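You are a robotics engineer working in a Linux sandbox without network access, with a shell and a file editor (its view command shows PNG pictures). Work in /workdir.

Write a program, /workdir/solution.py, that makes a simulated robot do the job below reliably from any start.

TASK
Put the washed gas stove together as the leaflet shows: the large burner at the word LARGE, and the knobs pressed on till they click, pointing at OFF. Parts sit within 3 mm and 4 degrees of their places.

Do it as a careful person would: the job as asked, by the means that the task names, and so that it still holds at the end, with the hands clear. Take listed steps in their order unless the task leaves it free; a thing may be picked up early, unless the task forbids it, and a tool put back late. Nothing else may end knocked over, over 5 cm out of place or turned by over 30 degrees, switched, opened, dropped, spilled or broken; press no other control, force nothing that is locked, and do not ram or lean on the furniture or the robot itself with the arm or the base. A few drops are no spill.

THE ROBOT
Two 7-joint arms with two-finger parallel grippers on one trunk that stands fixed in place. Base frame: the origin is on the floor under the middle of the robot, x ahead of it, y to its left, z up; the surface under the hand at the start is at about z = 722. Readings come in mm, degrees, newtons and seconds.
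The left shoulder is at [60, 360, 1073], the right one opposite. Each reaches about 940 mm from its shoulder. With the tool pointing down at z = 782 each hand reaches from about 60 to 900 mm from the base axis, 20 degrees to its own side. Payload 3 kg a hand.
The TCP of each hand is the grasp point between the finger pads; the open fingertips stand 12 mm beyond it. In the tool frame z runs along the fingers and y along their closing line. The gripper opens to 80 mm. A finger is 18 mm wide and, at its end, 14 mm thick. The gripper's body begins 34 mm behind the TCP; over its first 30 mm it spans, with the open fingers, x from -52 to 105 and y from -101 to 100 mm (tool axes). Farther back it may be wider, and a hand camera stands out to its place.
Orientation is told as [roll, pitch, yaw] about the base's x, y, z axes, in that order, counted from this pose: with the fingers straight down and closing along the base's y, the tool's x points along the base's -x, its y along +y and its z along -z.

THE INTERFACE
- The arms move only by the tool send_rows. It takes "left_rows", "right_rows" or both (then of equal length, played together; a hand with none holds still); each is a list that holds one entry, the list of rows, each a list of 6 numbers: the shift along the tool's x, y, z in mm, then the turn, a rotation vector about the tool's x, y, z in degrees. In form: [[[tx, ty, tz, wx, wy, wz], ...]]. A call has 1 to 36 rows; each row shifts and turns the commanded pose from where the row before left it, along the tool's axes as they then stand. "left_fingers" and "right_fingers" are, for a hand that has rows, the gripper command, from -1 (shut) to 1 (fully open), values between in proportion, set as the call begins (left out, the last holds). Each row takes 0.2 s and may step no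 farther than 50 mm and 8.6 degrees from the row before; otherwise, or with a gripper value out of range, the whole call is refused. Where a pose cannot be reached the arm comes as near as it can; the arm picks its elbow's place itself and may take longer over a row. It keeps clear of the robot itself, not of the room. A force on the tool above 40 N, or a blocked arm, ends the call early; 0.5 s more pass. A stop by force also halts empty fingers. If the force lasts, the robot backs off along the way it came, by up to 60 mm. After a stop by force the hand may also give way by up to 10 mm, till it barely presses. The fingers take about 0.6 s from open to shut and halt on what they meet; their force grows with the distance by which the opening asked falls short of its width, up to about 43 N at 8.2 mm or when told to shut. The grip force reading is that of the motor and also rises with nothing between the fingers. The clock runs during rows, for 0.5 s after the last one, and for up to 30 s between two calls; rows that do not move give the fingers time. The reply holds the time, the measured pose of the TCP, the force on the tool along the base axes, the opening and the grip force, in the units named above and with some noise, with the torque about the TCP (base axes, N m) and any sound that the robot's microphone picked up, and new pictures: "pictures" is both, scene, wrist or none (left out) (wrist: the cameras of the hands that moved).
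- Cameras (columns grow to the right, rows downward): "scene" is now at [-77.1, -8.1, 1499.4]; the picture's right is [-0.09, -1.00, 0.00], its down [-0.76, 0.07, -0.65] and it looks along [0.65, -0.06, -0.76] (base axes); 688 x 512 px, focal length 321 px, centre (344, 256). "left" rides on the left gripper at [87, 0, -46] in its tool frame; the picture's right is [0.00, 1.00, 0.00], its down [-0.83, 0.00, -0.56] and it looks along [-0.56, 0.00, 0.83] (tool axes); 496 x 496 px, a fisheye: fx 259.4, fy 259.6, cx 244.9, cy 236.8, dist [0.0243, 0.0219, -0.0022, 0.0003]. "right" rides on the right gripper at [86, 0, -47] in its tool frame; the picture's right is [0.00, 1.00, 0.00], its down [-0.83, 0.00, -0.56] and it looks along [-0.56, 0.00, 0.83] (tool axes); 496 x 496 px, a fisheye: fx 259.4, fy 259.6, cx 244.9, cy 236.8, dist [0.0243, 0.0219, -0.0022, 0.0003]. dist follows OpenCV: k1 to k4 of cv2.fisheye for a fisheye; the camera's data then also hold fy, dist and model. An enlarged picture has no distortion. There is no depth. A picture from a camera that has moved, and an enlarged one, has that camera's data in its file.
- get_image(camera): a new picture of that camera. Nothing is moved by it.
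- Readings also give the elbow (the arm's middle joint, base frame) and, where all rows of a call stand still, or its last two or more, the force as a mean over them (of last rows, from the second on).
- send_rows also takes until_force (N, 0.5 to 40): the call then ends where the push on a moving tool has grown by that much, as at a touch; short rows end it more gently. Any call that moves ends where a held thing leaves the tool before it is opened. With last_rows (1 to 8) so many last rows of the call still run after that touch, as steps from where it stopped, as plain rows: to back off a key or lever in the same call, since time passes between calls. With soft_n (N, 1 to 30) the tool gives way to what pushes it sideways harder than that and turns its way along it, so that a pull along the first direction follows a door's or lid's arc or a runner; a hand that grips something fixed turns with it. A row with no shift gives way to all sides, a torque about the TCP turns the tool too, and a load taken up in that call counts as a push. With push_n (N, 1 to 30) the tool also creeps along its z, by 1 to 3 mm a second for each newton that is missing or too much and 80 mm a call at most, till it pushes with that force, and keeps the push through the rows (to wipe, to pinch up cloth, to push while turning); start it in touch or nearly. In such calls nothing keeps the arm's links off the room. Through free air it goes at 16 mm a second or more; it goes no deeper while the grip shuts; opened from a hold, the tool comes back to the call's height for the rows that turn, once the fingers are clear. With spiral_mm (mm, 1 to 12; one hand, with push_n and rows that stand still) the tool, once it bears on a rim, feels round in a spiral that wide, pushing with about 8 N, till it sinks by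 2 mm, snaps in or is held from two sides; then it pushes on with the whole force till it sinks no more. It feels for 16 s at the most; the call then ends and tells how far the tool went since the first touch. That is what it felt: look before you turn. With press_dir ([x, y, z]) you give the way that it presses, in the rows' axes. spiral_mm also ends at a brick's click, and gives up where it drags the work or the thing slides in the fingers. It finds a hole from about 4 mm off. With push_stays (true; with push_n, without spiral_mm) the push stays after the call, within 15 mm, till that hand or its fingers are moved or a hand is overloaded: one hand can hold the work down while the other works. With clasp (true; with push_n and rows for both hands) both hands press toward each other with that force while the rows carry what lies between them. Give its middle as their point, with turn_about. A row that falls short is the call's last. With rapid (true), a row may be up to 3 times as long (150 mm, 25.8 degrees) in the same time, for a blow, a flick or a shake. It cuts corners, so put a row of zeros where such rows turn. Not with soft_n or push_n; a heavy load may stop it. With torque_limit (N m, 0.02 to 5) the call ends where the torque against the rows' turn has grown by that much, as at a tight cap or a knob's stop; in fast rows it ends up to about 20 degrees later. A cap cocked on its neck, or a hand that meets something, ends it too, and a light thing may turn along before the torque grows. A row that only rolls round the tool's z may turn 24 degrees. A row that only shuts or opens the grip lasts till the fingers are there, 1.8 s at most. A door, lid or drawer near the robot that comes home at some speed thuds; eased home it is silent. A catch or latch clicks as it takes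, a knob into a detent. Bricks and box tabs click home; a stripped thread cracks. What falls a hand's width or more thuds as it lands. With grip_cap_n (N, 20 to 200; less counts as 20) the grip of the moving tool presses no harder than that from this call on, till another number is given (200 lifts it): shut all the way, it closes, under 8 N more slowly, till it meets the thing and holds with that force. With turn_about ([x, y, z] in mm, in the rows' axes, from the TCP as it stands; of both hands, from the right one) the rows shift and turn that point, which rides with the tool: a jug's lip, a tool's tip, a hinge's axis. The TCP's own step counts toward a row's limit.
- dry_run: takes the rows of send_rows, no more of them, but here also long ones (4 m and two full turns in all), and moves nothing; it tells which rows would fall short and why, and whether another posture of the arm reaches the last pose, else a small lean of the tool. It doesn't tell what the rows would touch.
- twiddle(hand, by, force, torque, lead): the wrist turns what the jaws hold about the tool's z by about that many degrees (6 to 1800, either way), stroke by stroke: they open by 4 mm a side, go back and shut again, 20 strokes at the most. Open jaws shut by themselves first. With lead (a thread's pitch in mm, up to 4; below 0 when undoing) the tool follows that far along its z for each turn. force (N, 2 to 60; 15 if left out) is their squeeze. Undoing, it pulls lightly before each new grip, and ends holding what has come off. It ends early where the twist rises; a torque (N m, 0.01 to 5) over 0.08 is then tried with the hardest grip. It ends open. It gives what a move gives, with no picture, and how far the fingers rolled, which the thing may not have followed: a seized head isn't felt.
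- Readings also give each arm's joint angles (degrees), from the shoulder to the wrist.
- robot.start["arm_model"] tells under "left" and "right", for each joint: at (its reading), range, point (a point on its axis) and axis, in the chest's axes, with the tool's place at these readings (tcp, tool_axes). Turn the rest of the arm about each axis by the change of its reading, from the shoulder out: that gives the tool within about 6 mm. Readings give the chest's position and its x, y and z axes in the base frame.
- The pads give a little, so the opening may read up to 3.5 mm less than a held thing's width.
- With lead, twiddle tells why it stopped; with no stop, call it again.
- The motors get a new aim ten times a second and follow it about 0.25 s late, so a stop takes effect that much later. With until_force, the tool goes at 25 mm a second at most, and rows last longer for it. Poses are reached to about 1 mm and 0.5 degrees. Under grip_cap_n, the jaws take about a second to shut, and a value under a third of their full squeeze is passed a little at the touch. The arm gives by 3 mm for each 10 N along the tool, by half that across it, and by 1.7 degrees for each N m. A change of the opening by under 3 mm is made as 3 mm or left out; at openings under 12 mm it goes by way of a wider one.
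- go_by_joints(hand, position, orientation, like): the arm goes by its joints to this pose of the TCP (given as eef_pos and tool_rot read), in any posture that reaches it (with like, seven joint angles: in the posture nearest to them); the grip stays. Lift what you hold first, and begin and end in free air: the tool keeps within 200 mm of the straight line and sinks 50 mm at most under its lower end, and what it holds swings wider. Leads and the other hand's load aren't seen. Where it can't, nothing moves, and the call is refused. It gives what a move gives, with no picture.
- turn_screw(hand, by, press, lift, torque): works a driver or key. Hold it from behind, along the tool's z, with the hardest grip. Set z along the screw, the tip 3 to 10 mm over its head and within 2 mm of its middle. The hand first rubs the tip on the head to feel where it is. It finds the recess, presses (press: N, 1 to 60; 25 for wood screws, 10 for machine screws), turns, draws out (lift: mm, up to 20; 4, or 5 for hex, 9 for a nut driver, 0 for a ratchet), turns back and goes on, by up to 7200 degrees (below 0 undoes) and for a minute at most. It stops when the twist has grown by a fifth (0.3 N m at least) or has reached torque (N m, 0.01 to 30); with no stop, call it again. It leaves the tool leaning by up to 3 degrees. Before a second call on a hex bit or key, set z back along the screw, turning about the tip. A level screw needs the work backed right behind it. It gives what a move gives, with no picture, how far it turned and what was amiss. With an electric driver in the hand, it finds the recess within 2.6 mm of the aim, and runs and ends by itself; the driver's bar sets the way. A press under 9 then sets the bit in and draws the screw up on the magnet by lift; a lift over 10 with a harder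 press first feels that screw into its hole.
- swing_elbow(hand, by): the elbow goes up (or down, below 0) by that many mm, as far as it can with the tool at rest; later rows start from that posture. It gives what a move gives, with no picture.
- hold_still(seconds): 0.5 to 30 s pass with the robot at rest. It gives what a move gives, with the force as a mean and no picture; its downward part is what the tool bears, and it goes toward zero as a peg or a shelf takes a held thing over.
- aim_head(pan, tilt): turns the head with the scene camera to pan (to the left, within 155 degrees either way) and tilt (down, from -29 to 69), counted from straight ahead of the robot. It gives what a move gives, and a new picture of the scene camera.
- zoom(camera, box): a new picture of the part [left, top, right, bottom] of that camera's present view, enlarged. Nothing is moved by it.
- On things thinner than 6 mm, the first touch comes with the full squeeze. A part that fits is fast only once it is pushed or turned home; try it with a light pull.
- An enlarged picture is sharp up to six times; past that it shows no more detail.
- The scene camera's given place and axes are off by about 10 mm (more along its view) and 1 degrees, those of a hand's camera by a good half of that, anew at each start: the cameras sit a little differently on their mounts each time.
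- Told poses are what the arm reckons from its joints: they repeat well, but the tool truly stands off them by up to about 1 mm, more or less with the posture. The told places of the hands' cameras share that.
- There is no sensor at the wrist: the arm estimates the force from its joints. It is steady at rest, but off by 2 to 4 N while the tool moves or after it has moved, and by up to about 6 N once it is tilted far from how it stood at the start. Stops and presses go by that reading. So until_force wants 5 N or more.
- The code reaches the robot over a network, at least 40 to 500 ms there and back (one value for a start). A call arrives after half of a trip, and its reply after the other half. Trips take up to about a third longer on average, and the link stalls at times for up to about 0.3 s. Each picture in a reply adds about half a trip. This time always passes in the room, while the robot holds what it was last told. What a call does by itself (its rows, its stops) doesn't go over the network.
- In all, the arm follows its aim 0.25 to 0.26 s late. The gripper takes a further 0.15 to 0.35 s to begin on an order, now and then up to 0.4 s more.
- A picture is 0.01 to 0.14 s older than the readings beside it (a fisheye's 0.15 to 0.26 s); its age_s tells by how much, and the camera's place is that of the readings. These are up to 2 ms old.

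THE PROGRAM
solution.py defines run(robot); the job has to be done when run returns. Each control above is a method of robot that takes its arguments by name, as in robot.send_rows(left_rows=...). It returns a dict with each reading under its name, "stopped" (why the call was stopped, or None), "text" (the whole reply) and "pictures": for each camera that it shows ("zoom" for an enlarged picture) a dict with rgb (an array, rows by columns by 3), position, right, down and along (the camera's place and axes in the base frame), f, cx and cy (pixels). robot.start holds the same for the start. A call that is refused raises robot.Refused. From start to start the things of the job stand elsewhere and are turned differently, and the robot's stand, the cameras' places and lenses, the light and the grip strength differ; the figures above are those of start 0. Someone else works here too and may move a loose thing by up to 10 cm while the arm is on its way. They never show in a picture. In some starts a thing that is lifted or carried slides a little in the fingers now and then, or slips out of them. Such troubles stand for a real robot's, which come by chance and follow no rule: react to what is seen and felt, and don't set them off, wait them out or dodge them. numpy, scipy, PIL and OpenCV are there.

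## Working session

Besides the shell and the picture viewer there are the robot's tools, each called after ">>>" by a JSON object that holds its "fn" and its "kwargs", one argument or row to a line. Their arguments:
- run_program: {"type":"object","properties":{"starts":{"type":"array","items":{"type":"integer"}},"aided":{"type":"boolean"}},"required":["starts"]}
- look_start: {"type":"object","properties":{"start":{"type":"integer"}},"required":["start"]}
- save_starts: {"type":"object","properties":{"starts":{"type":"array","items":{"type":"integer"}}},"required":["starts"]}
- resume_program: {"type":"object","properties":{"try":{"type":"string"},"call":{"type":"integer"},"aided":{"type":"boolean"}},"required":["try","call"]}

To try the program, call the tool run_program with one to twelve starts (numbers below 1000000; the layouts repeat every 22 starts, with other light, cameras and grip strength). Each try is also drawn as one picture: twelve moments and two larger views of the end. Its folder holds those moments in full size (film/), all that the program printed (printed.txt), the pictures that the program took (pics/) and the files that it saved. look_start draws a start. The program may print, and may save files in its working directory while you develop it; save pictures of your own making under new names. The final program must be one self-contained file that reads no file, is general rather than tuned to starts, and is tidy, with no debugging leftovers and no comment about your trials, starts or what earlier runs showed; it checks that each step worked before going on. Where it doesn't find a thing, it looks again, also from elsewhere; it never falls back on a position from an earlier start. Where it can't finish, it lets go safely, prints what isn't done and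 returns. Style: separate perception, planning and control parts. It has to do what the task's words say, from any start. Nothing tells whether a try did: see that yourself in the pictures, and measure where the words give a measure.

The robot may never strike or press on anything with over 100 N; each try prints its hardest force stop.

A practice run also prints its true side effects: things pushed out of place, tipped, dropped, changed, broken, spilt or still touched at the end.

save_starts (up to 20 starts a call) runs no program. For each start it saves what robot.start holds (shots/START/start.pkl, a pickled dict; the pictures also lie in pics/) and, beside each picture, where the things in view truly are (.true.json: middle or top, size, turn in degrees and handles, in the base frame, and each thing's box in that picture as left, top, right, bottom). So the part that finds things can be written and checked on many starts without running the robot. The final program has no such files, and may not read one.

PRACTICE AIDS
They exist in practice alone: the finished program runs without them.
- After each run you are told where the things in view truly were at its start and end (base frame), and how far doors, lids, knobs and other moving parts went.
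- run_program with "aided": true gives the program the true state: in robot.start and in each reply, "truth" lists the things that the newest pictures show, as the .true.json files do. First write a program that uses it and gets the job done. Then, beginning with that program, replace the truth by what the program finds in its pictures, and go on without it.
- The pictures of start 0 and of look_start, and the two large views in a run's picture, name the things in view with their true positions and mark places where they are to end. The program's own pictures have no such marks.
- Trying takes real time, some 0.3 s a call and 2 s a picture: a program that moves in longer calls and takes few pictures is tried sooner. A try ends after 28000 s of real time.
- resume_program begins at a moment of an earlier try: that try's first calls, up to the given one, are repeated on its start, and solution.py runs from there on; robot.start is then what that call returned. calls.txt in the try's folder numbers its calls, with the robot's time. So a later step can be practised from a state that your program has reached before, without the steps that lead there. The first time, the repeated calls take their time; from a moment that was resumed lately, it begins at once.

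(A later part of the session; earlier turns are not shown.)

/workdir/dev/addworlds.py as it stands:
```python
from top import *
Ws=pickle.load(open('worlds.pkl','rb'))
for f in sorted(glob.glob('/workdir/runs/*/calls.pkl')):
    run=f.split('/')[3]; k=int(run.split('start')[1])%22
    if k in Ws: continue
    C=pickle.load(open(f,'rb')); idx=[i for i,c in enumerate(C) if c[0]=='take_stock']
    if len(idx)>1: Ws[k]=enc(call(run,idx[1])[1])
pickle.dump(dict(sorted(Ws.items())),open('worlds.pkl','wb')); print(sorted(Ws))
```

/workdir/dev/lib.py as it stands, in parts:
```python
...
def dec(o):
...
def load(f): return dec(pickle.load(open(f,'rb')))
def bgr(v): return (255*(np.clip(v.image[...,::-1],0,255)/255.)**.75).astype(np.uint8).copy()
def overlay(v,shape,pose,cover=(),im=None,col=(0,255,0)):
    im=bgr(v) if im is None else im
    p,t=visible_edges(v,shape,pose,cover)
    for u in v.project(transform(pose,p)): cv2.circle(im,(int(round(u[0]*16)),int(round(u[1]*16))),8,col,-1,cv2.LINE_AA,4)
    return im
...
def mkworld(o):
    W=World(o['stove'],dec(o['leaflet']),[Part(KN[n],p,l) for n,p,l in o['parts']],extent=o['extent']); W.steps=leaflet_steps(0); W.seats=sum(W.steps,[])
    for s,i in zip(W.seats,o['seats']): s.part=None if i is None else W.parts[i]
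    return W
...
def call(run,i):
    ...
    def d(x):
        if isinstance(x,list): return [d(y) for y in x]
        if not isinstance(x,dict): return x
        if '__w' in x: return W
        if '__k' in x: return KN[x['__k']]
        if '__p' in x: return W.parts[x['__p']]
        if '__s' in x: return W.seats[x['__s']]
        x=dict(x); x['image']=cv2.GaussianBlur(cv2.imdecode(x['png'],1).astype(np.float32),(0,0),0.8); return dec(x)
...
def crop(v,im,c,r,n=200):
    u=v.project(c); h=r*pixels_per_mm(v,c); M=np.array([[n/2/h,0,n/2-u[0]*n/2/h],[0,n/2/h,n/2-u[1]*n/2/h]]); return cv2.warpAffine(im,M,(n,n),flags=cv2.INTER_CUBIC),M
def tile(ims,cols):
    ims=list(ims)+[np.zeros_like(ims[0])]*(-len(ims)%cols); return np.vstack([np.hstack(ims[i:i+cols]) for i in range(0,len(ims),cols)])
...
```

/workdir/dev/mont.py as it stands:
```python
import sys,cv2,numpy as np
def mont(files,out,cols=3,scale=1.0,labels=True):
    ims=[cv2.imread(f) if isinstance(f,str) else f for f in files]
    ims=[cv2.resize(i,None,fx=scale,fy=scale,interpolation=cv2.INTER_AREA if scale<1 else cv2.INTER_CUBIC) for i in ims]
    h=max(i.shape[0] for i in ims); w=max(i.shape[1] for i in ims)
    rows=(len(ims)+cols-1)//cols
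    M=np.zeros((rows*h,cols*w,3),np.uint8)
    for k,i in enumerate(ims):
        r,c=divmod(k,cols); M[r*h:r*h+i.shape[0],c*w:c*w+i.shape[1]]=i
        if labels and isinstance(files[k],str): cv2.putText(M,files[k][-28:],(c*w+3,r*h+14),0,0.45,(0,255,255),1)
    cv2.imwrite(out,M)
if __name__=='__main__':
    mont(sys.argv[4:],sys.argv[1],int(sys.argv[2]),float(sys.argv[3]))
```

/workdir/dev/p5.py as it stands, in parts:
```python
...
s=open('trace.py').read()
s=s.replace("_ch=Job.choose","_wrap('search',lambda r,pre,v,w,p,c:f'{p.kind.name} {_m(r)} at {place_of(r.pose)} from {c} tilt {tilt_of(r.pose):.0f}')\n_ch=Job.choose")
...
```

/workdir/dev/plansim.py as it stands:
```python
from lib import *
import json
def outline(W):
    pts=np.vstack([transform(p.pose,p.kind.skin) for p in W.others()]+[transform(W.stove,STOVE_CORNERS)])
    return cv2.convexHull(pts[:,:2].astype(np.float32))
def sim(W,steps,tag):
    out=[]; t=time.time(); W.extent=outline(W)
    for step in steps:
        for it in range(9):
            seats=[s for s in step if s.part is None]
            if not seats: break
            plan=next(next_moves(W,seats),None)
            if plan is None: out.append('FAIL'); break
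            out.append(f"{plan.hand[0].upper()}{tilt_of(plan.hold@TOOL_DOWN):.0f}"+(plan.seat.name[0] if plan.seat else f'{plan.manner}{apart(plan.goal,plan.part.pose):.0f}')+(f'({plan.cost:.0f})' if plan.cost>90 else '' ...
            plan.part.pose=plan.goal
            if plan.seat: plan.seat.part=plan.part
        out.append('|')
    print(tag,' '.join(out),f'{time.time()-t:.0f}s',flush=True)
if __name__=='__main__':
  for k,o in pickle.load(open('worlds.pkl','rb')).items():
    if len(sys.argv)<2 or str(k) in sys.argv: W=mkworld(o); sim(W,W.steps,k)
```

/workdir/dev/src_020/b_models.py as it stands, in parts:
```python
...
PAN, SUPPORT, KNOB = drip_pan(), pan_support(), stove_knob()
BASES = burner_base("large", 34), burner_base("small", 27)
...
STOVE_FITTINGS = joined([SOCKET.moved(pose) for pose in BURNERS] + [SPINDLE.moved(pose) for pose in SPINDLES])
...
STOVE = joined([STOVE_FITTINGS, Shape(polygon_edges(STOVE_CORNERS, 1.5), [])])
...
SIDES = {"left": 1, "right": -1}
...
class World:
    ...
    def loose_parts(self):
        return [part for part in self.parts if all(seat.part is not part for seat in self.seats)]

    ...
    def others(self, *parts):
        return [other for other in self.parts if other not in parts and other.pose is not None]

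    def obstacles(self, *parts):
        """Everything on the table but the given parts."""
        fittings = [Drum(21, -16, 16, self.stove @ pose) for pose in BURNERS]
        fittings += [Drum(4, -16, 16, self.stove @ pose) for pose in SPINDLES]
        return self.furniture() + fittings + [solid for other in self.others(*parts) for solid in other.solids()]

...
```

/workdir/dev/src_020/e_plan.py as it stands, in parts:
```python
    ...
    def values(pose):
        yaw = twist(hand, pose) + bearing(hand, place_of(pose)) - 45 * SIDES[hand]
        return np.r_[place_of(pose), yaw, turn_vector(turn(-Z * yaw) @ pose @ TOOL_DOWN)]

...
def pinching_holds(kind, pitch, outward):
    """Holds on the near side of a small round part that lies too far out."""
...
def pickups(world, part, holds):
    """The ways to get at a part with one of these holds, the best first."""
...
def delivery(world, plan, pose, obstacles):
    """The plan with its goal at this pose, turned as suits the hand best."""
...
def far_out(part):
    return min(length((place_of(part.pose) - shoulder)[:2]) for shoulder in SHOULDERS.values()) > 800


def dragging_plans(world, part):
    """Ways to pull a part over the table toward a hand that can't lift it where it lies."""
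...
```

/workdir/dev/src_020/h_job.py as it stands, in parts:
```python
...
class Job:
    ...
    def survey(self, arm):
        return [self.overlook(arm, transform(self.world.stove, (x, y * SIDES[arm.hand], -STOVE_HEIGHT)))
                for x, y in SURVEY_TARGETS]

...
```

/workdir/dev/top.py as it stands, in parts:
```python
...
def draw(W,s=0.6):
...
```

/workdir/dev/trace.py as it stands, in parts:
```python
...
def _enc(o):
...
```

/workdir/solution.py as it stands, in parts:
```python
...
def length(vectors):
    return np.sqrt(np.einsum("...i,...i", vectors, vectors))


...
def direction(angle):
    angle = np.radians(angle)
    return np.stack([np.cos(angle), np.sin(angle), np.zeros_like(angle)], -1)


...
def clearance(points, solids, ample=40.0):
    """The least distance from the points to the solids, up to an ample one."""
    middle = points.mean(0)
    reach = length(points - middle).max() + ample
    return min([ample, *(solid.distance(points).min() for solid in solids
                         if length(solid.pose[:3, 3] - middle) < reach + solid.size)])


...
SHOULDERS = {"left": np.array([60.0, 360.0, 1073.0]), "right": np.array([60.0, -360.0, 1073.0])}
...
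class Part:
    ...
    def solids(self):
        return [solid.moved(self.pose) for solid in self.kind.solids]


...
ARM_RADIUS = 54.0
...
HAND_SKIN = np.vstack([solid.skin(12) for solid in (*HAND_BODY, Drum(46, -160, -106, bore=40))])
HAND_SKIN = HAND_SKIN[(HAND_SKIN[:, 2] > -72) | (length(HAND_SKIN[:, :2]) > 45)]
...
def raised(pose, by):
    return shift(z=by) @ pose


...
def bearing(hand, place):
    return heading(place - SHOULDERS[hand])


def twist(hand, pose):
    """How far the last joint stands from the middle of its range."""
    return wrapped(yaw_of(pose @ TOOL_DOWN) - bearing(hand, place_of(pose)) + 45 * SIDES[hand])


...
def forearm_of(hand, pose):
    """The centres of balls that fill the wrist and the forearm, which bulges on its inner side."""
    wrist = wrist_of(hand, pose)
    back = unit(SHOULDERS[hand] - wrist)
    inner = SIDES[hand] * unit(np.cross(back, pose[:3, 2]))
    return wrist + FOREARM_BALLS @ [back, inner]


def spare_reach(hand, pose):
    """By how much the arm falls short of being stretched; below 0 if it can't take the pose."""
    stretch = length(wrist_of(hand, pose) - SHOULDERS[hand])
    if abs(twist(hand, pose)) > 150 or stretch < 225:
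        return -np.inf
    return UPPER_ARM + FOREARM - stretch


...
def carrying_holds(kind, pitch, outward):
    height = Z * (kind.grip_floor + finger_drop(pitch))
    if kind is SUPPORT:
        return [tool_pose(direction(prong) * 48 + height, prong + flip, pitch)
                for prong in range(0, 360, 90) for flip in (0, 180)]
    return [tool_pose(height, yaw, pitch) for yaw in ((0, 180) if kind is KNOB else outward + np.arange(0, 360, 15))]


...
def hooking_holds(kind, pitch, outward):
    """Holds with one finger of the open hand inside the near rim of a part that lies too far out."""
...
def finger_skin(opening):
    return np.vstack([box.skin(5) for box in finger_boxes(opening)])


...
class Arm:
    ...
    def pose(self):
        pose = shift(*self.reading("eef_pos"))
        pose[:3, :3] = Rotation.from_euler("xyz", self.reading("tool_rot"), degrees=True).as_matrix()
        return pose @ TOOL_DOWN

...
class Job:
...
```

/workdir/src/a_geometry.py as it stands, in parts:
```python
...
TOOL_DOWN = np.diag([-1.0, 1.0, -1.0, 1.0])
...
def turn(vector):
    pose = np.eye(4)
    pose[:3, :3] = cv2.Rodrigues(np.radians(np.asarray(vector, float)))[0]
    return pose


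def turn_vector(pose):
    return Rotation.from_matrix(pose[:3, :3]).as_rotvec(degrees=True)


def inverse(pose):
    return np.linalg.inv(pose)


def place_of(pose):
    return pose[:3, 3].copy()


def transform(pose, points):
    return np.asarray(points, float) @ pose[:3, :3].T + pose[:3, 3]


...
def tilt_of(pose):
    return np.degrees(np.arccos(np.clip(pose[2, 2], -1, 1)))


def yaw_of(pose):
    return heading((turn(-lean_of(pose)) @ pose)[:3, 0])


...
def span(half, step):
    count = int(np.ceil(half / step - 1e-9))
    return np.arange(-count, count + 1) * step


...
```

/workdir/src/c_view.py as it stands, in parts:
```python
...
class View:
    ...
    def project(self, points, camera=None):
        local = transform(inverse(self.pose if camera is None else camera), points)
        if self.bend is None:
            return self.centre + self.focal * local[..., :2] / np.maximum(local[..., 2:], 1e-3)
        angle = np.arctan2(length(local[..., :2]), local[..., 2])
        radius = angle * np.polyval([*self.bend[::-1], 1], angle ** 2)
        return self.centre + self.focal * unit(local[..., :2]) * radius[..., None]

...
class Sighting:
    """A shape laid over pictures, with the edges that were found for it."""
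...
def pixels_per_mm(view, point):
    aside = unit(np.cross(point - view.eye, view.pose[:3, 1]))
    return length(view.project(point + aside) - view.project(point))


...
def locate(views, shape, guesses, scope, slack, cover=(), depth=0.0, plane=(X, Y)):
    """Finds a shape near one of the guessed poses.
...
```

View /workdir/dev/v.png

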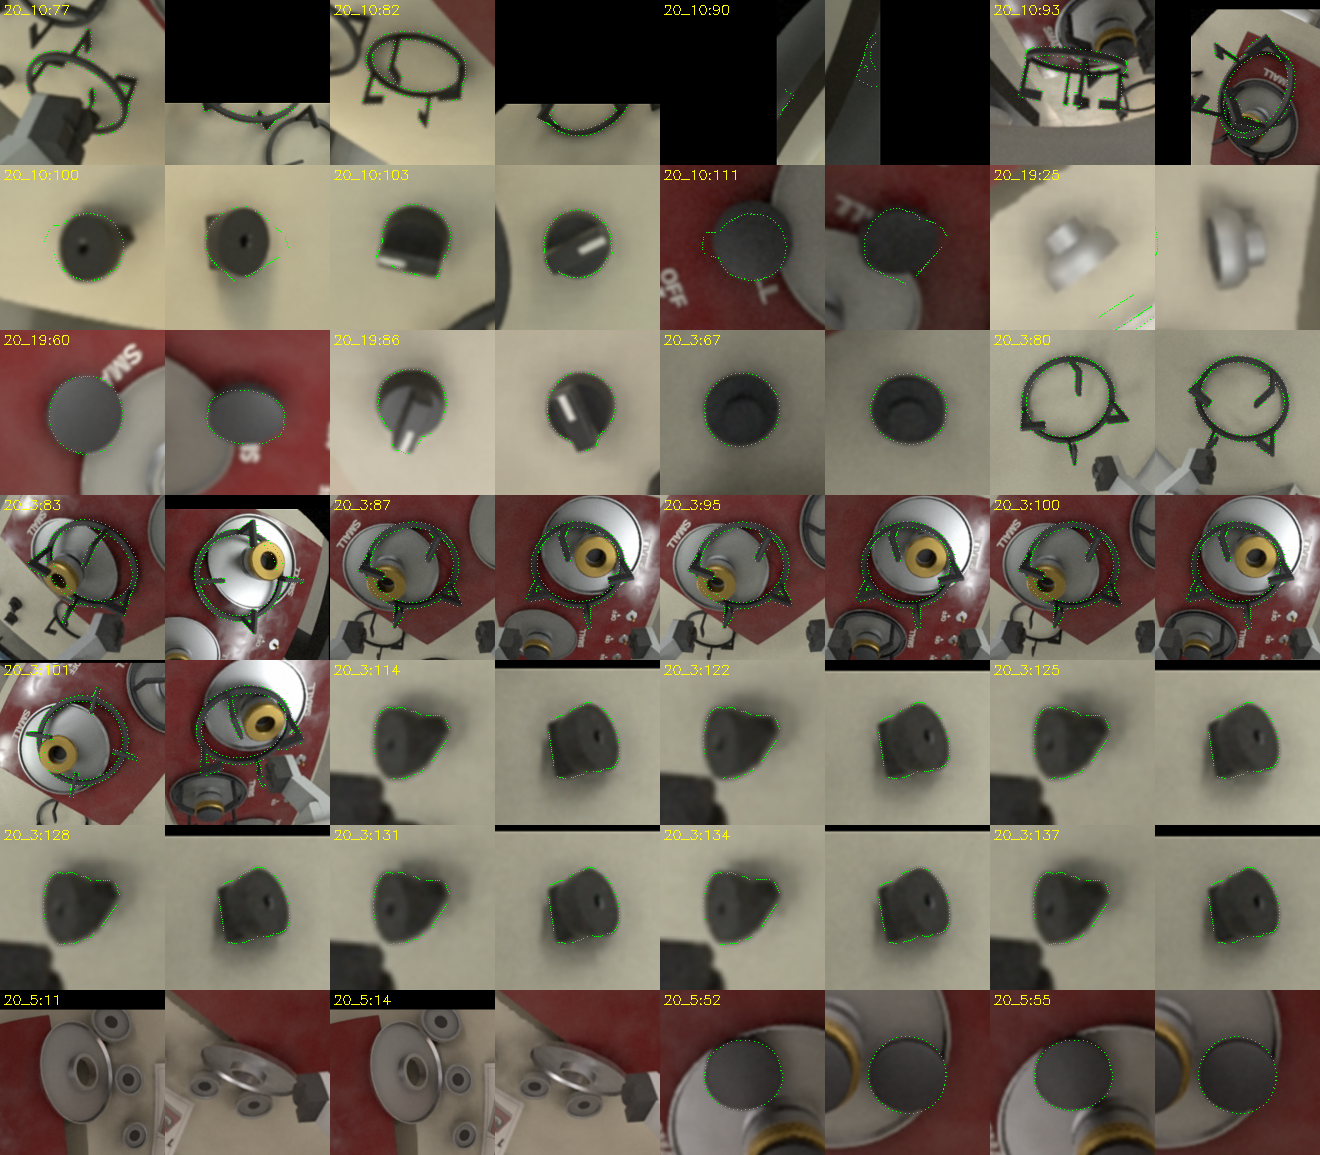

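```bash
cd /workdir/dev && python addworlds.py && grep -A6 "588.2" ../runs/021_start5/trace.txt | cut -c1-250 | head -12; python - <<'E'
from lib import *
C=pickle.load(open('/workdir/runs/021_start5/calls.pkl','rb'))
i=max(i for i,c in enumerate(C) if c[1]<589 and c[0]=='fit_resting')
v,W,p=call('021_start5',i)
p=[q for q in W.loose_parts() if q.kind is SUPPORT][-1]; print([(place_of(q.pose),yaw_of(q.pose),q.lost) for q in W.loose_parts() if q.kind is SUPPORT])
O=pickups(W,p,carrying_holds)
for o in O[:10]: print(o.hand,round(o.cost),place_of(o.hold),round(tilt_of(o.hold@TOOL_DOWN)),[round(delivery(W,o,W.stove@s.local,W.obstacles(p)).cost,0) for s in W.steps[4]])
print(far_out(p),len(dragging_plans(W,p)), transform(inverse(W.stove),place_of(p.pose)), transform(inverse(W.stove),place_of(W.leaflet.pose)))
E
grep -E "fit_guide|stove" ../runs/021_start6/trace.txt | cut -c1-80; grep PLAN ../runs/021_start6/trace.txt | awk '{print $1,$3}' | tr '\n' ' '
```

```text
[0, 1, 2, 3, 4, 5, 6, 7, 8, 9, 10, 11, 13, 14, 15, 17, 18, 19, 20]
 588.2 #70 fit_resting pan support 0.69+0.55 [-0.3 -0.1 -0.1][ 0.  -0.6  0.3]
 588.2 SETBACK no part of this step is within reach
 588.2 SETBACK no part of this step is within reach
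 588.2 SETBACK no part of this step is within reach
 588.2 SETBACK no part of this step is within reach
 588.2 SETBACK no part of this step is within reach
 588.2 SETBACK no part of this step is within reach
 588.2 SETBACK no part of this step is within reach
 588.2 SETBACK no part of this step is within reach
 588.2 SETBACK no part of this step is within reach
 588.2 SETBACK no part of this step is within reach
 588.2 PLAN right knob [ 576.9 -610.7  712.1] pitch 0 cost 6 left spindle
[(array([ 907.13, -354.6 ,  712.1 ]), 33.3488273666525, False)]
True 0 [ 417.04 -323.34  -72.  ] [436.07   0.    54.4 ]
 121.4 #4 fit_guide 0.67+0.61 [-1.9 -1.   0. ]
 152.6 #9 fit_guide 0.94+0.71 [-1.3 -1.  -0.3]
 184.5 #14 fit_guide 0.72+0.67 [ 2.2 -1.   0. ]
 192.5 #16 fit_guide 0.77+0.71 [ 1.8 -0.8  0.1]
 200.4 #18 fit_guide 0.69+0.69 [ 1.9 -0.8  0.1]
 262.4 #23 fit_guide 0.93+0.74 [ 0.5 -0.2 -0.3]
 294.8 #29 fit_guide 0.79+0.64 [ 1.9 -0.5 -0.1]
 323.9 #34 fit_guide 0.65+0.68 [-2.2 -0.7 -0. ]
 349.9 #39 fit_guide 0.68+0.62 [-0.2 -1.3 -0.1]
 391.9 #45 fit_guide 0.81+0.60 [ 0.3 -1.1 -0.4]
 416.0 #50 fit_guide 0.80+0.61 [-2.1 -0.3  0.1]
 444.8 #55 fit_guide 0.86+0.67 [ 3.  -0.9 -0.3]
 480.7 #60 fit_guide 0.81+0.65 [ 0.5 -0.2 -0.1]
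 511.8 #65 fit_guide 0.77+0.62 [ 2.  -1.2 -0.3]
 544.6 #71 fit_guide 0.70+0.64 [-2.3 -0.2 -0.2]
 627.8 #79 fit_guide 0.78+0.60 [-0.8 -1.3 -0.2]
 670.4 #85 fit_guide 0.85+0.67 [-2.5 -0.8  0. ]
 698.1 #90 fit_guide 0.91+0.79 [-0.6 -1.8 -0.1]
 726.0 #95 fit_guide 0.95+0.86 [ 2.3 -0.6 -0.1]
 755.8 #100 fit_guide 0.92+0.68 [-1.  -0.2  0. ]
 794.1 #105 fit_guide 0.90+0.72 [ 1.2  0.2 -0. ]
 839.0 #111 fit_guide 0.90+0.71 [ 0.5 -0.  -0. ]
 869.0 stove [524.9  10.  789.7] 0.06
101.0 left 130.8 left 162.3 left 240.1 left 272.3 left 277.2 left 303.5 left 332.6 left 366.6 right 374.0 right 399.4 right 423.5 right 462.2 left 490.6 left 520.1 left 524.7 left 575.6 right 611.4 left 644.7 right 652.0 right 678.5 right 706.4 right 734.3 right 773.9 right 811.0 right 818.8 right 
```

```bash
cd /workdir/dev && cat > why.py <<'E'
from lib import *
def why(world,hand,tool,opening,obstacles,own):
    spare = min(spare_reach(hand, raised(tool, by)) for by in (0, 140))
    sideways = abs(np.cross(direction(bearing(hand, place_of(tool))), tool[:3, 2])[2])
    tips = transform(tool, finger_skin(opening)); body = transform(tool, HAND_SKIN)
    return f"sp{spare:.0f} sw{sideways:.2f} tw{twist(hand,tool):.0f} f{clearance(tips, obstacles, 10):.0f} b{clearance(body, obstacles + own, 20):.0f} a{clearance(forearm_of(hand, tool), obstacles, ARM_RADIUS + 20) - ARM_RADIUS:.0f}"
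def world_at(run,t):
    C=pickle.load(open(f'/workdir/runs/{run}/calls.pkl','rb'))
    i=max(i for i,c in enumerate(C) if c[1]<t and c[0] in('fit_resting','take_stock','search'))
    return call(run,i)[1]
E
python - <<'E'
from why import *
W=world_at('021_start5',589)
p=[q for q in W.loose_parts() if q.kind is SUPPORT][-1]
for pitch in (10,18,24,33):
  print(pitch,[why(W,'right',p.pose@h,23,W.obstacles(p),p.solids()) for h in carrying_holds(SUPPORT,pitch,0) if spare_reach('right',p.pose@h)>-20 or length(place_of(p.pose@h)[:2]-SHOULDERS['right'][:2])<820])
  print('  hook',[why(W,'right',p.pose@h,80,W.obstacles(p)+p.solids(),[]) for h in hooking_holds(SUPPORT,pitch,bearing('right',place_of(p.pose))-yaw_of(p.pose))][::1])
E
cat > caltail.py <<'E'

_adj=adjust
def adjust(S,stove):
    r=_adj(S,stove); _S['cal']=_enc(dict(S={h:[(v,s.points,s.pixels,s.normals,s.agreement) for v,s in d.items()] for h,d in S.items()},stove=r[0],errors=r[1])); return r
Job.open_seats=lambda s: pickle.dump(_S['cal'],open('cal.pkl','wb'))
Job.report=lambda s:None
E
cd .. && cat src/*.py dev/trace.py dev/caltail.py > solution.py
```

```text
10 ['sp-5 sw0.15 tw75 f10 b-17 a20', 'sp-inf sw0.10 tw170 f10 b20 a20', 'sp-35 sw0.10 tw-10 f10 b20 a20']
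  hook ['sp26 sw0.01 tw131 f-11 b-3 a20', 'sp28 sw0.01 tw137 f1 b-1 a20', 'sp29 sw0.01 tw132 f-4 b-2 a20', 'sp29 sw0.01 tw138 f2 b-0 a20', 'sp28 sw0.01 tw133 f-2 b-3 a20', 'sp26 sw0.01 tw139 f1 b-0 a20']
18 ['sp5 sw0.27 tw75 f10 b-19 a20', 'sp-inf sw0.18 tw170 f10 b20 a20', 'sp-61 sw0.18 tw-10 f10 b20 a20']
  hook ['sp46 sw0.02 tw131 f-11 b-2 a20', 'sp48 sw0.01 tw137 f2 b-1 a20', 'sp49 sw0.02 tw132 f-4 b-2 a20', 'sp49 sw0.02 tw138 f4 b-1 a20', 'sp48 sw0.01 tw133 f-2 b1 a20', 'sp46 sw0.02 tw139 f2 b-1 a20']
24 ['sp12 sw0.35 tw75 f10 b-20 a20', 'sp-inf sw0.23 tw170 f10 b20 a20', 'sp-80 sw0.23 tw-10 f10 b20 a20']
  hook ['sp58 sw0.03 tw131 f-11 b-0 a20', 'sp60 sw0.02 tw137 f3 b1 a20', 'sp61 sw0.02 tw132 f-3 b-1 a20', 'sp61 sw0.02 tw138 f5 b1 a20', 'sp60 sw0.02 tw133 f-1 b-1 a20', 'sp58 sw0.03 tw139 f3 b-2 a20']
33 ['sp19 sw0.47 tw75 f10 b-19 a20', 'sp-inf sw0.31 tw170 f10 b20 a20', 'sp-110 sw0.31 tw-10 f10 b19 a20']
  hook ['sp71 sw0.04 tw131 f-9 b3 a-1', 'sp72 sw0.02 tw137 f4 b1 a20', 'sp73 sw0.03 tw132 f-1 b2 a-0', 'sp73 sw0.03 tw138 f5 b2 a20', 'sp72 sw0.02 tw133 f-0 b-0 a3', 'sp71 sw0.04 tw139 f4 b2 a20']
```

>>> {"fn": "run_program", "kwargs": {
  "starts": [6],
  "aided": true
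}}

```text
start 6: the program ran to its end; ended at 103 s after 63 calls; force stops 0; side effects: none; picture: runs/022_start6/film.png
truly, at the start (base frame, mm): drip pan middle [492.0, 426.0, 725.0], turned -74.0 degrees; large burner base middle [792.0, 251.0, 734.0], turned -91.0 degrees; large flame ring middle [782.0, -63.0, 726.0], turned -89.0 degrees; large burner cap middle [381.0, 609.0, 726.0], turned 6.0 degrees; pan support middle [411.0, -424.0, 749.0], turned -83.0 degrees; drip pan middle [693.0, 411.0, 725.0], turned -84.0 degrees; small burner base middle [759.0, 173.0, 734.0], turned 4.0 degrees; small flame ring middle [783.0, -153.0, 726.0], turned -74.0 degrees; small burner cap middle [508.0, 588.0, 726.0], turned 98.0 degrees; pan support middle [602.0, -389.0, 749.0], turned -92.0 degrees; drip pan middle [928.0, 416.0, 725.0], turned -158.0 degrees; small burner base middle [785.0, 62.0, 734.0], turned -149.0 degrees; small flame ring middle [763.0, -247.0, 726.0], turned -45.0 degrees; small burner cap middle [690.0, 557.0, 726.0], turned 96.0 degrees; pan support middle [825.0, -423.0, 749.0], turned 88.0 degrees; stove knob middle [369.0, -564.0, 732.0], turned 144.0 degrees
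truly, at the end (base frame, mm): drip pan middle [492.0, 426.0, 725.0], turned -74.0 degrees; large burner base middle [792.0, 251.0, 734.0], turned -91.0 degrees; large flame ring middle [782.0, -63.0, 726.0], turned -89.0 degrees; large burner cap middle [381.0, 609.0, 726.0], turned 6.0 degrees; pan support middle [411.0, -424.0, 749.0], turned -83.0 degrees; drip pan middle [693.0, 411.0, 725.0], turned -84.0 degrees; small burner base middle [759.0, 173.0, 734.0], turned 4.0 degrees; small flame ring middle [783.0, -153.0, 726.0], turned -74.0 degrees; small burner cap middle [508.0, 588.0, 726.0], turned 98.0 degrees; pan support middle [602.0, -389.0, 749.0], turned -92.0 degrees; drip pan middle [928.0, 416.0, 725.0], turned -158.0 degrees; small burner base middle [785.0, 62.0, 734.0], turned -149.0 degrees; small flame ring middle [763.0, -247.0, 726.0], turned -45.0 degrees; small burner cap middle [690.0, 557.0, 726.0], turned 96.0 degrees; pan support middle [825.0, -423.0, 749.0], turned 88.0 degrees; stove knob middle [369.0, -564.0, 732.0], turned 144.0 degrees
```

```bash
cd /workdir/dev && cat > c1.py <<'E'
from lib import *
d=pickle.load(open(glob.glob(f'/workdir/runs/{sys.argv[1]}/cal.pkl')[0],'rb')); ims=[]
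print(place_of(d['stove']),yaw_of(d['stove']))
for h,L in d['S'].items():
    e=d['errors'][h]; print(h,place_of(e),turn_vector(e))
    for v,P,U,N,a in L:
        v=dict(v); v['image']=cv2.GaussianBlur(cv2.imdecode(v['png'],1).astype(np.float32),(0,0),0.8); v=dec(v); v.pose=v.told_pose@e
        pts=transform(d['stove'],P); off=((v.project(pts)-U)*N).sum(1); s=pixels_per_mm(v,pts.mean(0))
        print(f'  a{a:.2f} n{len(P)} rms{np.sqrt((off**2).mean()):.2f}px norm{np.sqrt((off**2).mean())/(0.06*s+0.08):.1f}')
        im=overlay(v,STOVE_FITTINGS,d['stove']); k=300/max(im.shape[:2]); im=cv2.resize(im,None,fx=k,fy=k,interpolation=cv2.INTER_AREA); b=np.zeros((300,300,3),np.uint8); b[:im.shape[0],:im.shape[1]]=im; ims.append(b)
cv2.imwrite('v.png',tile(ims,4))
E
python c1.py 022_start6
```

```text
[524.87   9.33 789.66] -0.26759224797242975
left [-1.56 -0.28  4.4 ] [0.43 0.39 0.16]
  a0.93 n300 rms0.70px norm3.1
  a0.70 n335 rms1.06px norm4.8
  a0.99 n317 rms1.01px norm4.3
  a0.97 n293 rms0.63px norm2.6
  a0.99 n319 rms0.91px norm3.8
  a0.41 n102 rms0.71px norm5.2
  a0.40 n95 rms0.64px norm5.2
right [-5.67 -1.46 -1.03] [ 0.48 -0.08 -0.23]
  a0.99 n319 rms0.94px norm4.1
  a0.89 n393 rms0.94px norm4.4
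  a0.98 n316 rms0.90px norm3.8
  a0.96 n292 rms0.83px norm3.4
  a0.98 n314 rms1.03px norm4.3
  a0.82 n205 rms0.59px norm4.3
  a0.75 n178 rms0.47px norm3.8
```

```bash
cd /workdir/dev && cat > c2.py <<'E'
from lib import *
d=pickle.load(open(glob.glob(f'/workdir/runs/{sys.argv[1]}/cal.pkl')[0],'rb')); ims=[]; S={}
for h,L in d['S'].items():
    e=d['errors'][h]; S[h]={}
    for v,P,U,N,a in L:
        v=dict(v); v['image']=cv2.GaussianBlur(cv2.imdecode(v['png'],1).astype(np.float32),(0,0),0.8); v=dec(v); v.pose=v.told_pose@e
        S[h][v]=Sighting(None,a,P,U,N)
        s=locate([v],STOVE_FITTINGS,[d['stove']@turn(Z*y) for y in span(2,0.5)],12,(5,5,2,.3,.3,1)); m=inverse(d['stove'])@s.pose
        print(h,round(a,2),round(s.agreement,2),place_of(m),turn_vector(m))
        if v.bend is not None: ims.append(crop(v,overlay(v,STOVE,d['stove']),place_of(d['stove']),300,480)[0])
for h in S:
    st,e=adjust({h:dict(list(S[h].items())[:5])},d['stove']); print(h,place_of(st),yaw_of(st),place_of(e[h]),turn_vector(e[h]))
cv2.imwrite('v.png',tile(ims[:3],3))
E
python c2.py 022_start6
```

```text
left 0.93 0.99 [0.   0.61 0.54] [-0.29 -0.06  0.32]
left 0.7 0.93 [-0.21  0.59  0.41] [-0.3  -0.32  0.27]
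left 0.99 0.98 [-0.34  0.72  0.36] [-0.13 -0.06  0.38]
left 0.97 0.96 [0.27 0.65 0.44] [0.12 0.03 0.26]
left 0.99 0.99 [-0.23  0.88  0.22] [-0.03  0.01  0.38]
left 0.41 0.86 [ 2.22 -3.26  0.1 ] [ 0.01 -0.01  0.  ]
left 0.4 0.74 [-0.27 -2.61 -0.19] [ 0.03  0.01 -1.46]
right 0.99 0.99 [ 0.36 -0.97 -0.24] [ 0.01 -0.04 -0.4 ]
right 0.89 0.92 [ 0.28 -0.38  0.46] [ 0.03 -0.18 -0.27]
right 0.98 1.0 [ 0.25 -0.7   0.01] [-0.    0.03 -0.45]
right 0.96 0.96 [ 0.21  0.24 -0.22] [-0.14  0.07  0.24]
right 0.98 0.99 [ 0.17 -0.84 -0.09] [-0.18 -0.06 -0.49]
right 0.82 0.81 [ 0.37 -1.75 -0.06] [0.02 0.01 1.  ]
right 0.75 0.76 [ 2.79  0.9  -0.89] [ 0.02  0.   -1.  ]
left [524.7   10.49 789.44] 0.3854059051004764 [-1.61 -0.08  4.57] [ 0.51  0.45 -0.12]
right [525.18   9.2  789.23] -0.2510307611990996 [-5.97 -1.44 -0.67] [ 0.55  0.05 -0.53]
```

View /workdir/dev/v.png

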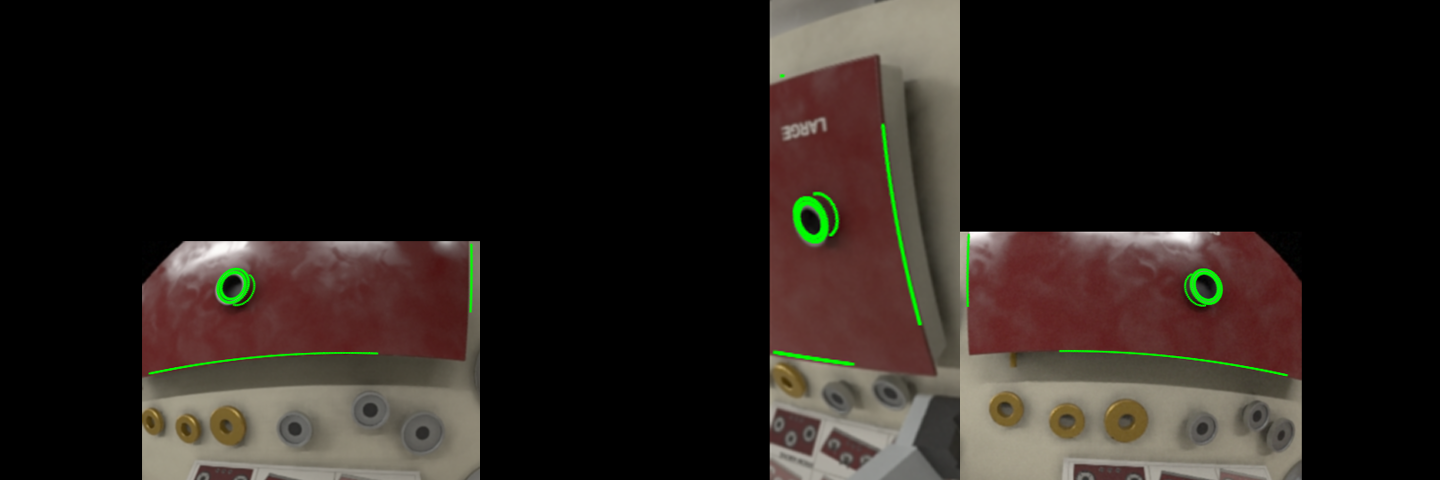

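```bash
cd /workdir/dev && python - <<'E'
from top import *
import json
Ws={k:mkworld(o) for k,o in pickle.load(open('worlds.pkl','rb')).items()}
a=np.hstack([draw(Ws[k],0.7)[:450,100:700] for k in (14,15)])
ims=[]
for k in (14,15):
    f=sorted(glob.glob(f'/workdir/runs/01[23]_start{k}/survey.pkl'))[-1]; d=load(f); W=Ws[k]
    p=max((p for p in W.others() if p.kind in BASES),key=lambda p:min(length((place_of(p.pose)-s)[:2]) for s in SHOULDERS.values()))
    print(k,place_of(p.pose),transform(W.leaflet.to_local,place_of(p.pose)),W.leaflet.half,yaw_of(W.stove))
    for v in d['views'][:2]: ims.append(crop(v,bgr(v),place_of(p.pose),150,300)[0][::-1,::-1])
cv2.imwrite('v.png',np.vstack([a,np.hstack(ims)]))
for k in range(22):
    T=json.load(open(glob.glob(f'/workdir/shots/{k}/pics/*scene.true.json')[0])); T=T if isinstance(T,list) else T['things']
    print(k,[(x['name'].split()[-1],round(d)) for x in T if 'centre' in x and (d:=min(length(np.array(x['centre'][:2])-s[:2]) for s in SHOULDERS.values()))>850],end='; ')
E
```

```text
14 [953.96 236.05 729.83] [-181.04  303.     60.77] [157.5 215.   20. ] -10.374068462334709
15 [983.36 110.51 719.42] [-141.52  271.88   -7.67] [157.5 215.   20. ] -4.775679145194303
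0 [('ring', 872)]; 1 [('ring', 864), ('support', 922)]; 2 [('ring', 873)]; 3 []; 4 [('pan', 878)]; 5 []; 6 [('pan', 870)]; 7 [('support', 874)]; 8 []; 9 [('support', 858)]; 10 []; 11 []; 12 [('ring', 864)]; 13 []; 14 [('base', 870), ('base', 903), ('pan', 916), ('base', 892)]; 15 [('base', 887), ('pan', 922), ('base', 957)]; 16 [('support', 855)]; 17 [('support', 892)]; 18 []; 19 []; 20 []; 21 [('support', 875)]; 
```

View /workdir/dev/v.png

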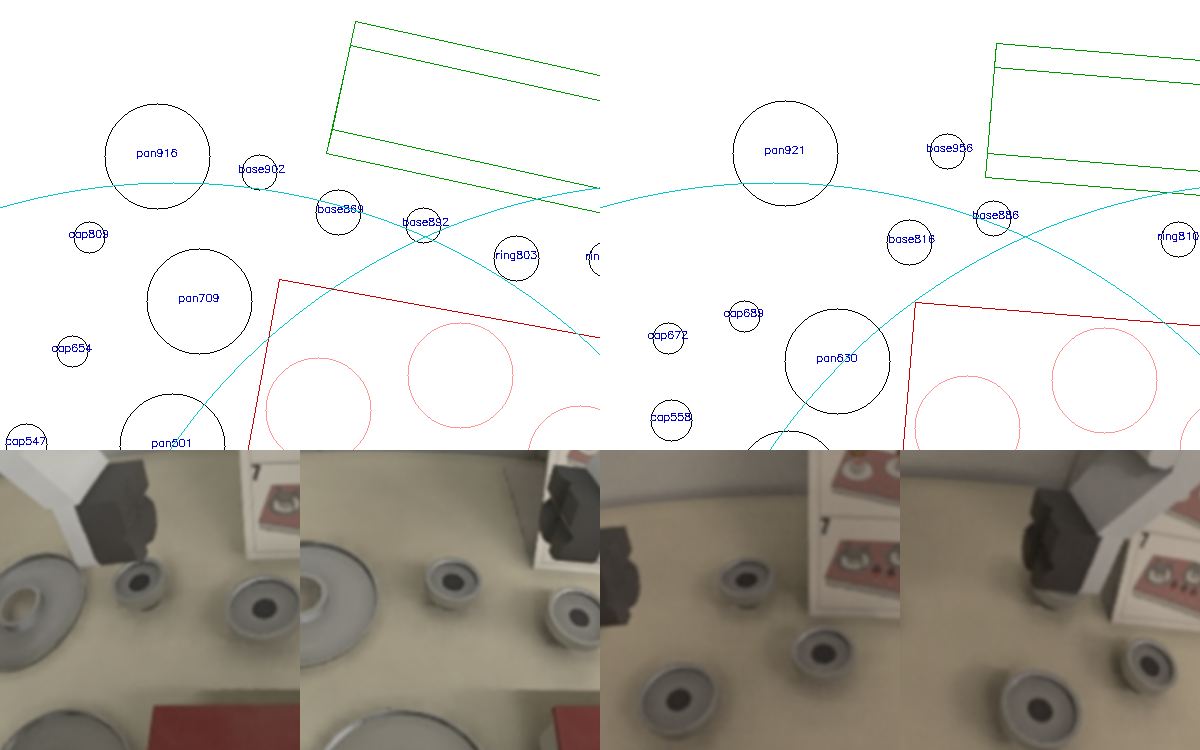

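```bash
cd /workdir/dev && python - <<'E'
from why import *
Ws={k:mkworld(o) for k,o in pickle.load(open('worlds.pkl','rb')).items()}
for k in (14,15):
  W=Ws[k]
  for s,p in zip(W.steps[0],[p for p in W.parts if p.kind is PAN]): s.part=p; p.pose=W.stove@s.local
  p=min((p for p in W.parts if p.kind is BASES[1]),key=lambda p:p.pose[1,3])
  for hand in SIDES:
    for pitch in (29,33,37,40,42,45):
        print(k,hand[0],pitch,[why(W,hand,p.pose@h,72,W.obstacles(p),p.solids()) for h in pinching_holds(p.kind,pitch,bearing(hand,place_of(p.pose))-yaw_of(p.pose))[3:6]])
E
python plansim.py 14 15; grep -A40 "PLAN.*base" ../runs/019_start14/trace.txt | grep -E "PLAN|>>|SETB" | cut -c1-200 | uniq | head -24
```

```text
14 l 29 ['sp1 sw0.06 tw-143 f10 b12 a20', 'sp1 sw0.00 tw-135 f10 b11 a20', 'sp1 sw0.06 tw-127 f10 b11 a20']
14 l 33 ['sp7 sw0.07 tw-143 f10 b6 a20', 'sp7 sw0.00 tw-135 f10 b5 a20', 'sp7 sw0.07 tw-127 f10 b5 a14']
14 l 37 ['sp11 sw0.08 tw-143 f10 b3 a15', 'sp12 sw0.00 tw-135 f10 b1 a13', 'sp11 sw0.08 tw-127 f10 b1 a3']
14 l 40 ['sp14 sw0.09 tw-143 f10 b2 a4', 'sp14 sw0.00 tw-135 f10 b-0 a2', 'sp14 sw0.09 tw-127 f10 b-1 a-10']
14 l 42 ['sp15 sw0.09 tw-143 f10 b1 a-3', 'sp15 sw0.00 tw-135 f10 b-1 a-5', 'sp15 sw0.09 tw-127 f10 b-2 a-19']
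14 l 45 ['sp16 sw0.09 tw-143 f10 b-0 a-14', 'sp16 sw0.00 tw-135 f10 b-2 a-17', 'sp16 sw0.09 tw-127 f10 b-3 a-32']
14 r 29 ['sp-0 sw0.06 tw127 f10 b13 a20', 'sp0 sw0.00 tw135 f10 b5 a20', 'sp-0 sw0.06 tw143 f10 b2 a20']
14 r 33 ['sp5 sw0.07 tw127 f10 b9 a14', 'sp6 sw0.00 tw135 f10 b3 a18', 'sp5 sw0.07 tw143 f10 b-1 a20']
14 r 37 ['sp10 sw0.08 tw127 f10 b5 a-0', 'sp11 sw0.00 tw135 f10 b1 a4', 'sp10 sw0.08 tw143 f10 b-4 a11']
14 r 40 ['sp12 sw0.09 tw127 f10 b1 a-11', 'sp13 sw0.00 tw135 f10 b-1 a-6', 'sp12 sw0.09 tw143 f10 b-6 a1']
14 r 42 ['sp14 sw0.09 tw127 f10 b-1 a-19', 'sp14 sw0.00 tw135 f10 b-2 a-13', 'sp14 sw0.09 tw143 f10 b-7 a-6']
14 r 45 ['sp15 sw0.09 tw127 f10 b-3 a-30', 'sp15 sw0.00 tw135 f10 b-4 a-24', 'sp15 sw0.09 tw143 f10 b-8 a-15']
15 l 29 ['sp4 sw0.06 tw-143 f10 b20 a20', 'sp5 sw0.00 tw-135 f10 b20 a20', 'sp4 sw0.06 tw-127 f10 b20 a20']
15 l 33 ['sp10 sw0.07 tw-143 f10 b20 a20', 'sp10 sw0.00 tw-135 f10 b20 a20', 'sp10 sw0.07 tw-127 f10 b20 a17']
15 l 37 ['sp14 sw0.08 tw-143 f10 b17 a20', 'sp14 sw0.00 tw-135 f10 b17 a12', 'sp14 sw0.08 tw-127 f10 b17 a1']
15 l 40 ['sp16 sw0.09 tw-143 f10 b15 a11', 'sp17 sw0.00 tw-135 f10 b15 a1', 'sp16 sw0.09 tw-127 f10 b15 a-12']
15 l 42 ['sp17 sw0.09 tw-143 f10 b14 a4', 'sp18 sw0.00 tw-135 f10 b14 a-6', 'sp17 sw0.09 tw-127 f10 b12 a-20']
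15 l 45 ['sp18 sw0.09 tw-143 f10 b11 a-6', 'sp19 sw0.00 tw-135 f10 b8 a-17', 'sp18 sw0.09 tw-127 f10 b7 a-32']
15 r 29 ['sp-31 sw0.06 tw127 f10 b20 a20', 'sp-30 sw0.00 tw135 f10 b20 a20', 'sp-31 sw0.06 tw143 f10 b18 a20']
15 r 33 ['sp-25 sw0.07 tw127 f10 b20 a16', 'sp-24 sw0.00 tw135 f10 b19 a20', 'sp-25 sw0.07 tw143 f10 b14 a20']
15 r 37 ['sp-20 sw0.08 tw127 f10 b20 a1', 'sp-20 sw0.00 tw135 f10 b15 a11', 'sp-20 sw0.08 tw143 f10 b10 a13']
15 r 40 ['sp-18 sw0.09 tw127 f10 b17 a-11', 'sp-17 sw0.00 tw135 f10 b12 a1', 'sp-18 sw0.09 tw143 f10 b7 a3']
15 r 42 ['sp-17 sw0.09 tw127 f10 b14 a-20', 'sp-16 sw0.00 tw135 f10 b9 a-6', 'sp-17 sw0.09 tw143 f10 b6 a-4']
15 r 45 ['sp-16 sw0.09 tw127 f10 b11 a-32', 'sp-15 sw0.00 tw135 f10 b5 a-17', 'sp-16 sw0.09 tw143 f10 b4 a-14']
14 L0l L0r L33hook60 L24m | L29l L37pinch80 L18m FAIL | R0m R0r R10l | L0m L0l L10r | R0r R0m R0l | R0l R0r R0m | 6s
15 L0l L0m L33hook130 L10r | L10l L29pinch20 L29r FAIL | R0m R10r R18l | L0l L0m L10r | R0r R0m R0l | R0m R0l R0r | 7s
 317.2 PLAN left large burner base [896.4 122.4 729.7] pitch 29 cost 89 left burner
 352.1 PLAN left small burner base [953.6 236.3 729.7] pitch 37 cost 20 ('pinch', array([894.1, 244.6, 729.7]))
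 375.4 PLAN left small burner base [894.1 244.6 729.7] pitch 24 cost 61 middle burner
 404.9 SETBACK no part of this step is within reach
 415.9 PLAN right small flame ring [ 829.1 -258.4  729.7] pitch 0 cost 12 middle burner
 445.7 PLAN right large flame ring [ 828.8 -131.2  729.7] pitch 10 cost 39 left burner
 486.2 PLAN left small burner cap [699.2 503.  729.7] pitch 0 cost 11 middle burner
 515.8 PLAN left large burner cap [565.8 570.5 729.7] pitch 0 cost 12 left burner
 552.5 PLAN right pan support [ 580.5 -439.8  729.7] pitch 0 cost 3 middle burner
```

```bash
cd /workdir/dev && awk '$1>655 && $1<680' ../runs/021_start5/trace.txt | cut -c1-190; python - <<'E'
import pickle
s=pickle.load(open('/workdir/shots/0/start.pkl','rb'))
for h in ('left','right'):
    m=s['arm_model'][h]; J=m['joints'] if 'joints' in m else m
    print([j['range'] for j in J])
E
awk '$1>200 && $1<209' ../runs/021_start6/trace.txt | cut -c1-190; grep -h "passed its limit" -A1 ../runs/0{17,19,20,21}*/trace.txt | grep " at \[" | cut -c1-150
```

```text
 661.7 #78 fit_held 0.95+0.66 [0.2 0.1 0. ][-0.  -0.   0.3]
 661.7 #79 fit_guide 0.89+0.65 [-0.7  0.1  0. ]
 667.5    >> stopped in row 9 (right hand): the force on the tool passed its limit at 40 N (the readings are from after the stop); the commanded pose is now the measured one
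 667.5    at [381.9, -86.9, 827.0] [-0.2, 0.0, -0.9] F [1.4, -0.6, 1.2] o 11.2 [-66. -27. 116. 148.  53.  31.   4.]
 668.6    >> stopped in row 2 (right hand): the force on the tool passed its limit at 40 N (the readings are from after the stop); the commanded pose is now the measured one
 668.6    at [381.9, -87.1, 826.8] [-0.2, -0.1, -0.9] F [0.6, -0.3, -0.1] o 11.2 [-66. -27. 116. 148.  53.  31.   4.]
 671.4    at [381.8, -87.4, 897.0] [-0.2, 0.4, -0.9] F [-0.1, -0.4, 0.2] o 11.2 [-42. -24.  87. 149.  40.  40.  12.]
 671.4 #80 fit_held 0.96+0.64 [-0.1 -0.3 -0. ][-0.  -0.   0.1]
 671.4 #81 fit_guide 0.91+0.67 [-1.  0.  0.]
 678.5    >> stopped in row 13 (right hand): the force on the tool changed by as much as was asked; the commanded pose now lies on the row's line, as far along as the tool got
 678.5    at [381.4, -87.4, 815.8] [-0.2, -0.1, -0.4] F [-0.1, 0.1, -0.5] o 11.2 [-71. -27. 120. 148.  54.  29.   3.]
 200.4 #17 fit_held 0.94+0.71 [-0.1  0.   0. ][-0. -0.  0.]
 200.4 #18 fit_guide 0.69+0.69 [ 1.9 -0.8  0.1]
 206.0    >> left hand out of reach, approached as far as the arm can: row 14 (row 14: joint 6 at its end (1 is at the shoulder); short by 3.0 mm and 0.0 degrees)
 208.2 SETBACK the drip pan wouldn't go into its place
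 769.7    at [420.1, 42.0, 826.0] [0.1, 0.1, -6.7] F [0.2, -2.4, 2.7] o 11.0
 642.1    at [366.4, 415.9, 828.1] [-0.2, -0.3, 0.2] F [1.6, 0.0, -0.7] o 11.2 [ 60. -12. -83. 169. -43.  16.  19.]
 654.0    at [365.1, 416.0, 815.7] [-0.3, 0.4, 0.4] F [1.3, -1.0, 1.9] o 11.3 [ 77.  -5. -96. 170. -28.  11.   9.]
 667.5    at [381.9, -86.9, 827.0] [-0.2, 0.0, -0.9] F [1.4, -0.6, 1.2] o 11.2 [-66. -27. 116. 148.  53.  31.   4.]
 668.6    at [381.9, -87.1, 826.8] [-0.2, -0.1, -0.9] F [0.6, -0.3, -0.1] o 11.2 [-66. -27. 116. 148.  53.  31.   4.]Traceback (most recent call last):
  File "<stdin>", line 5, in <module>
TypeError: string indices must be integers, not 'str'
```

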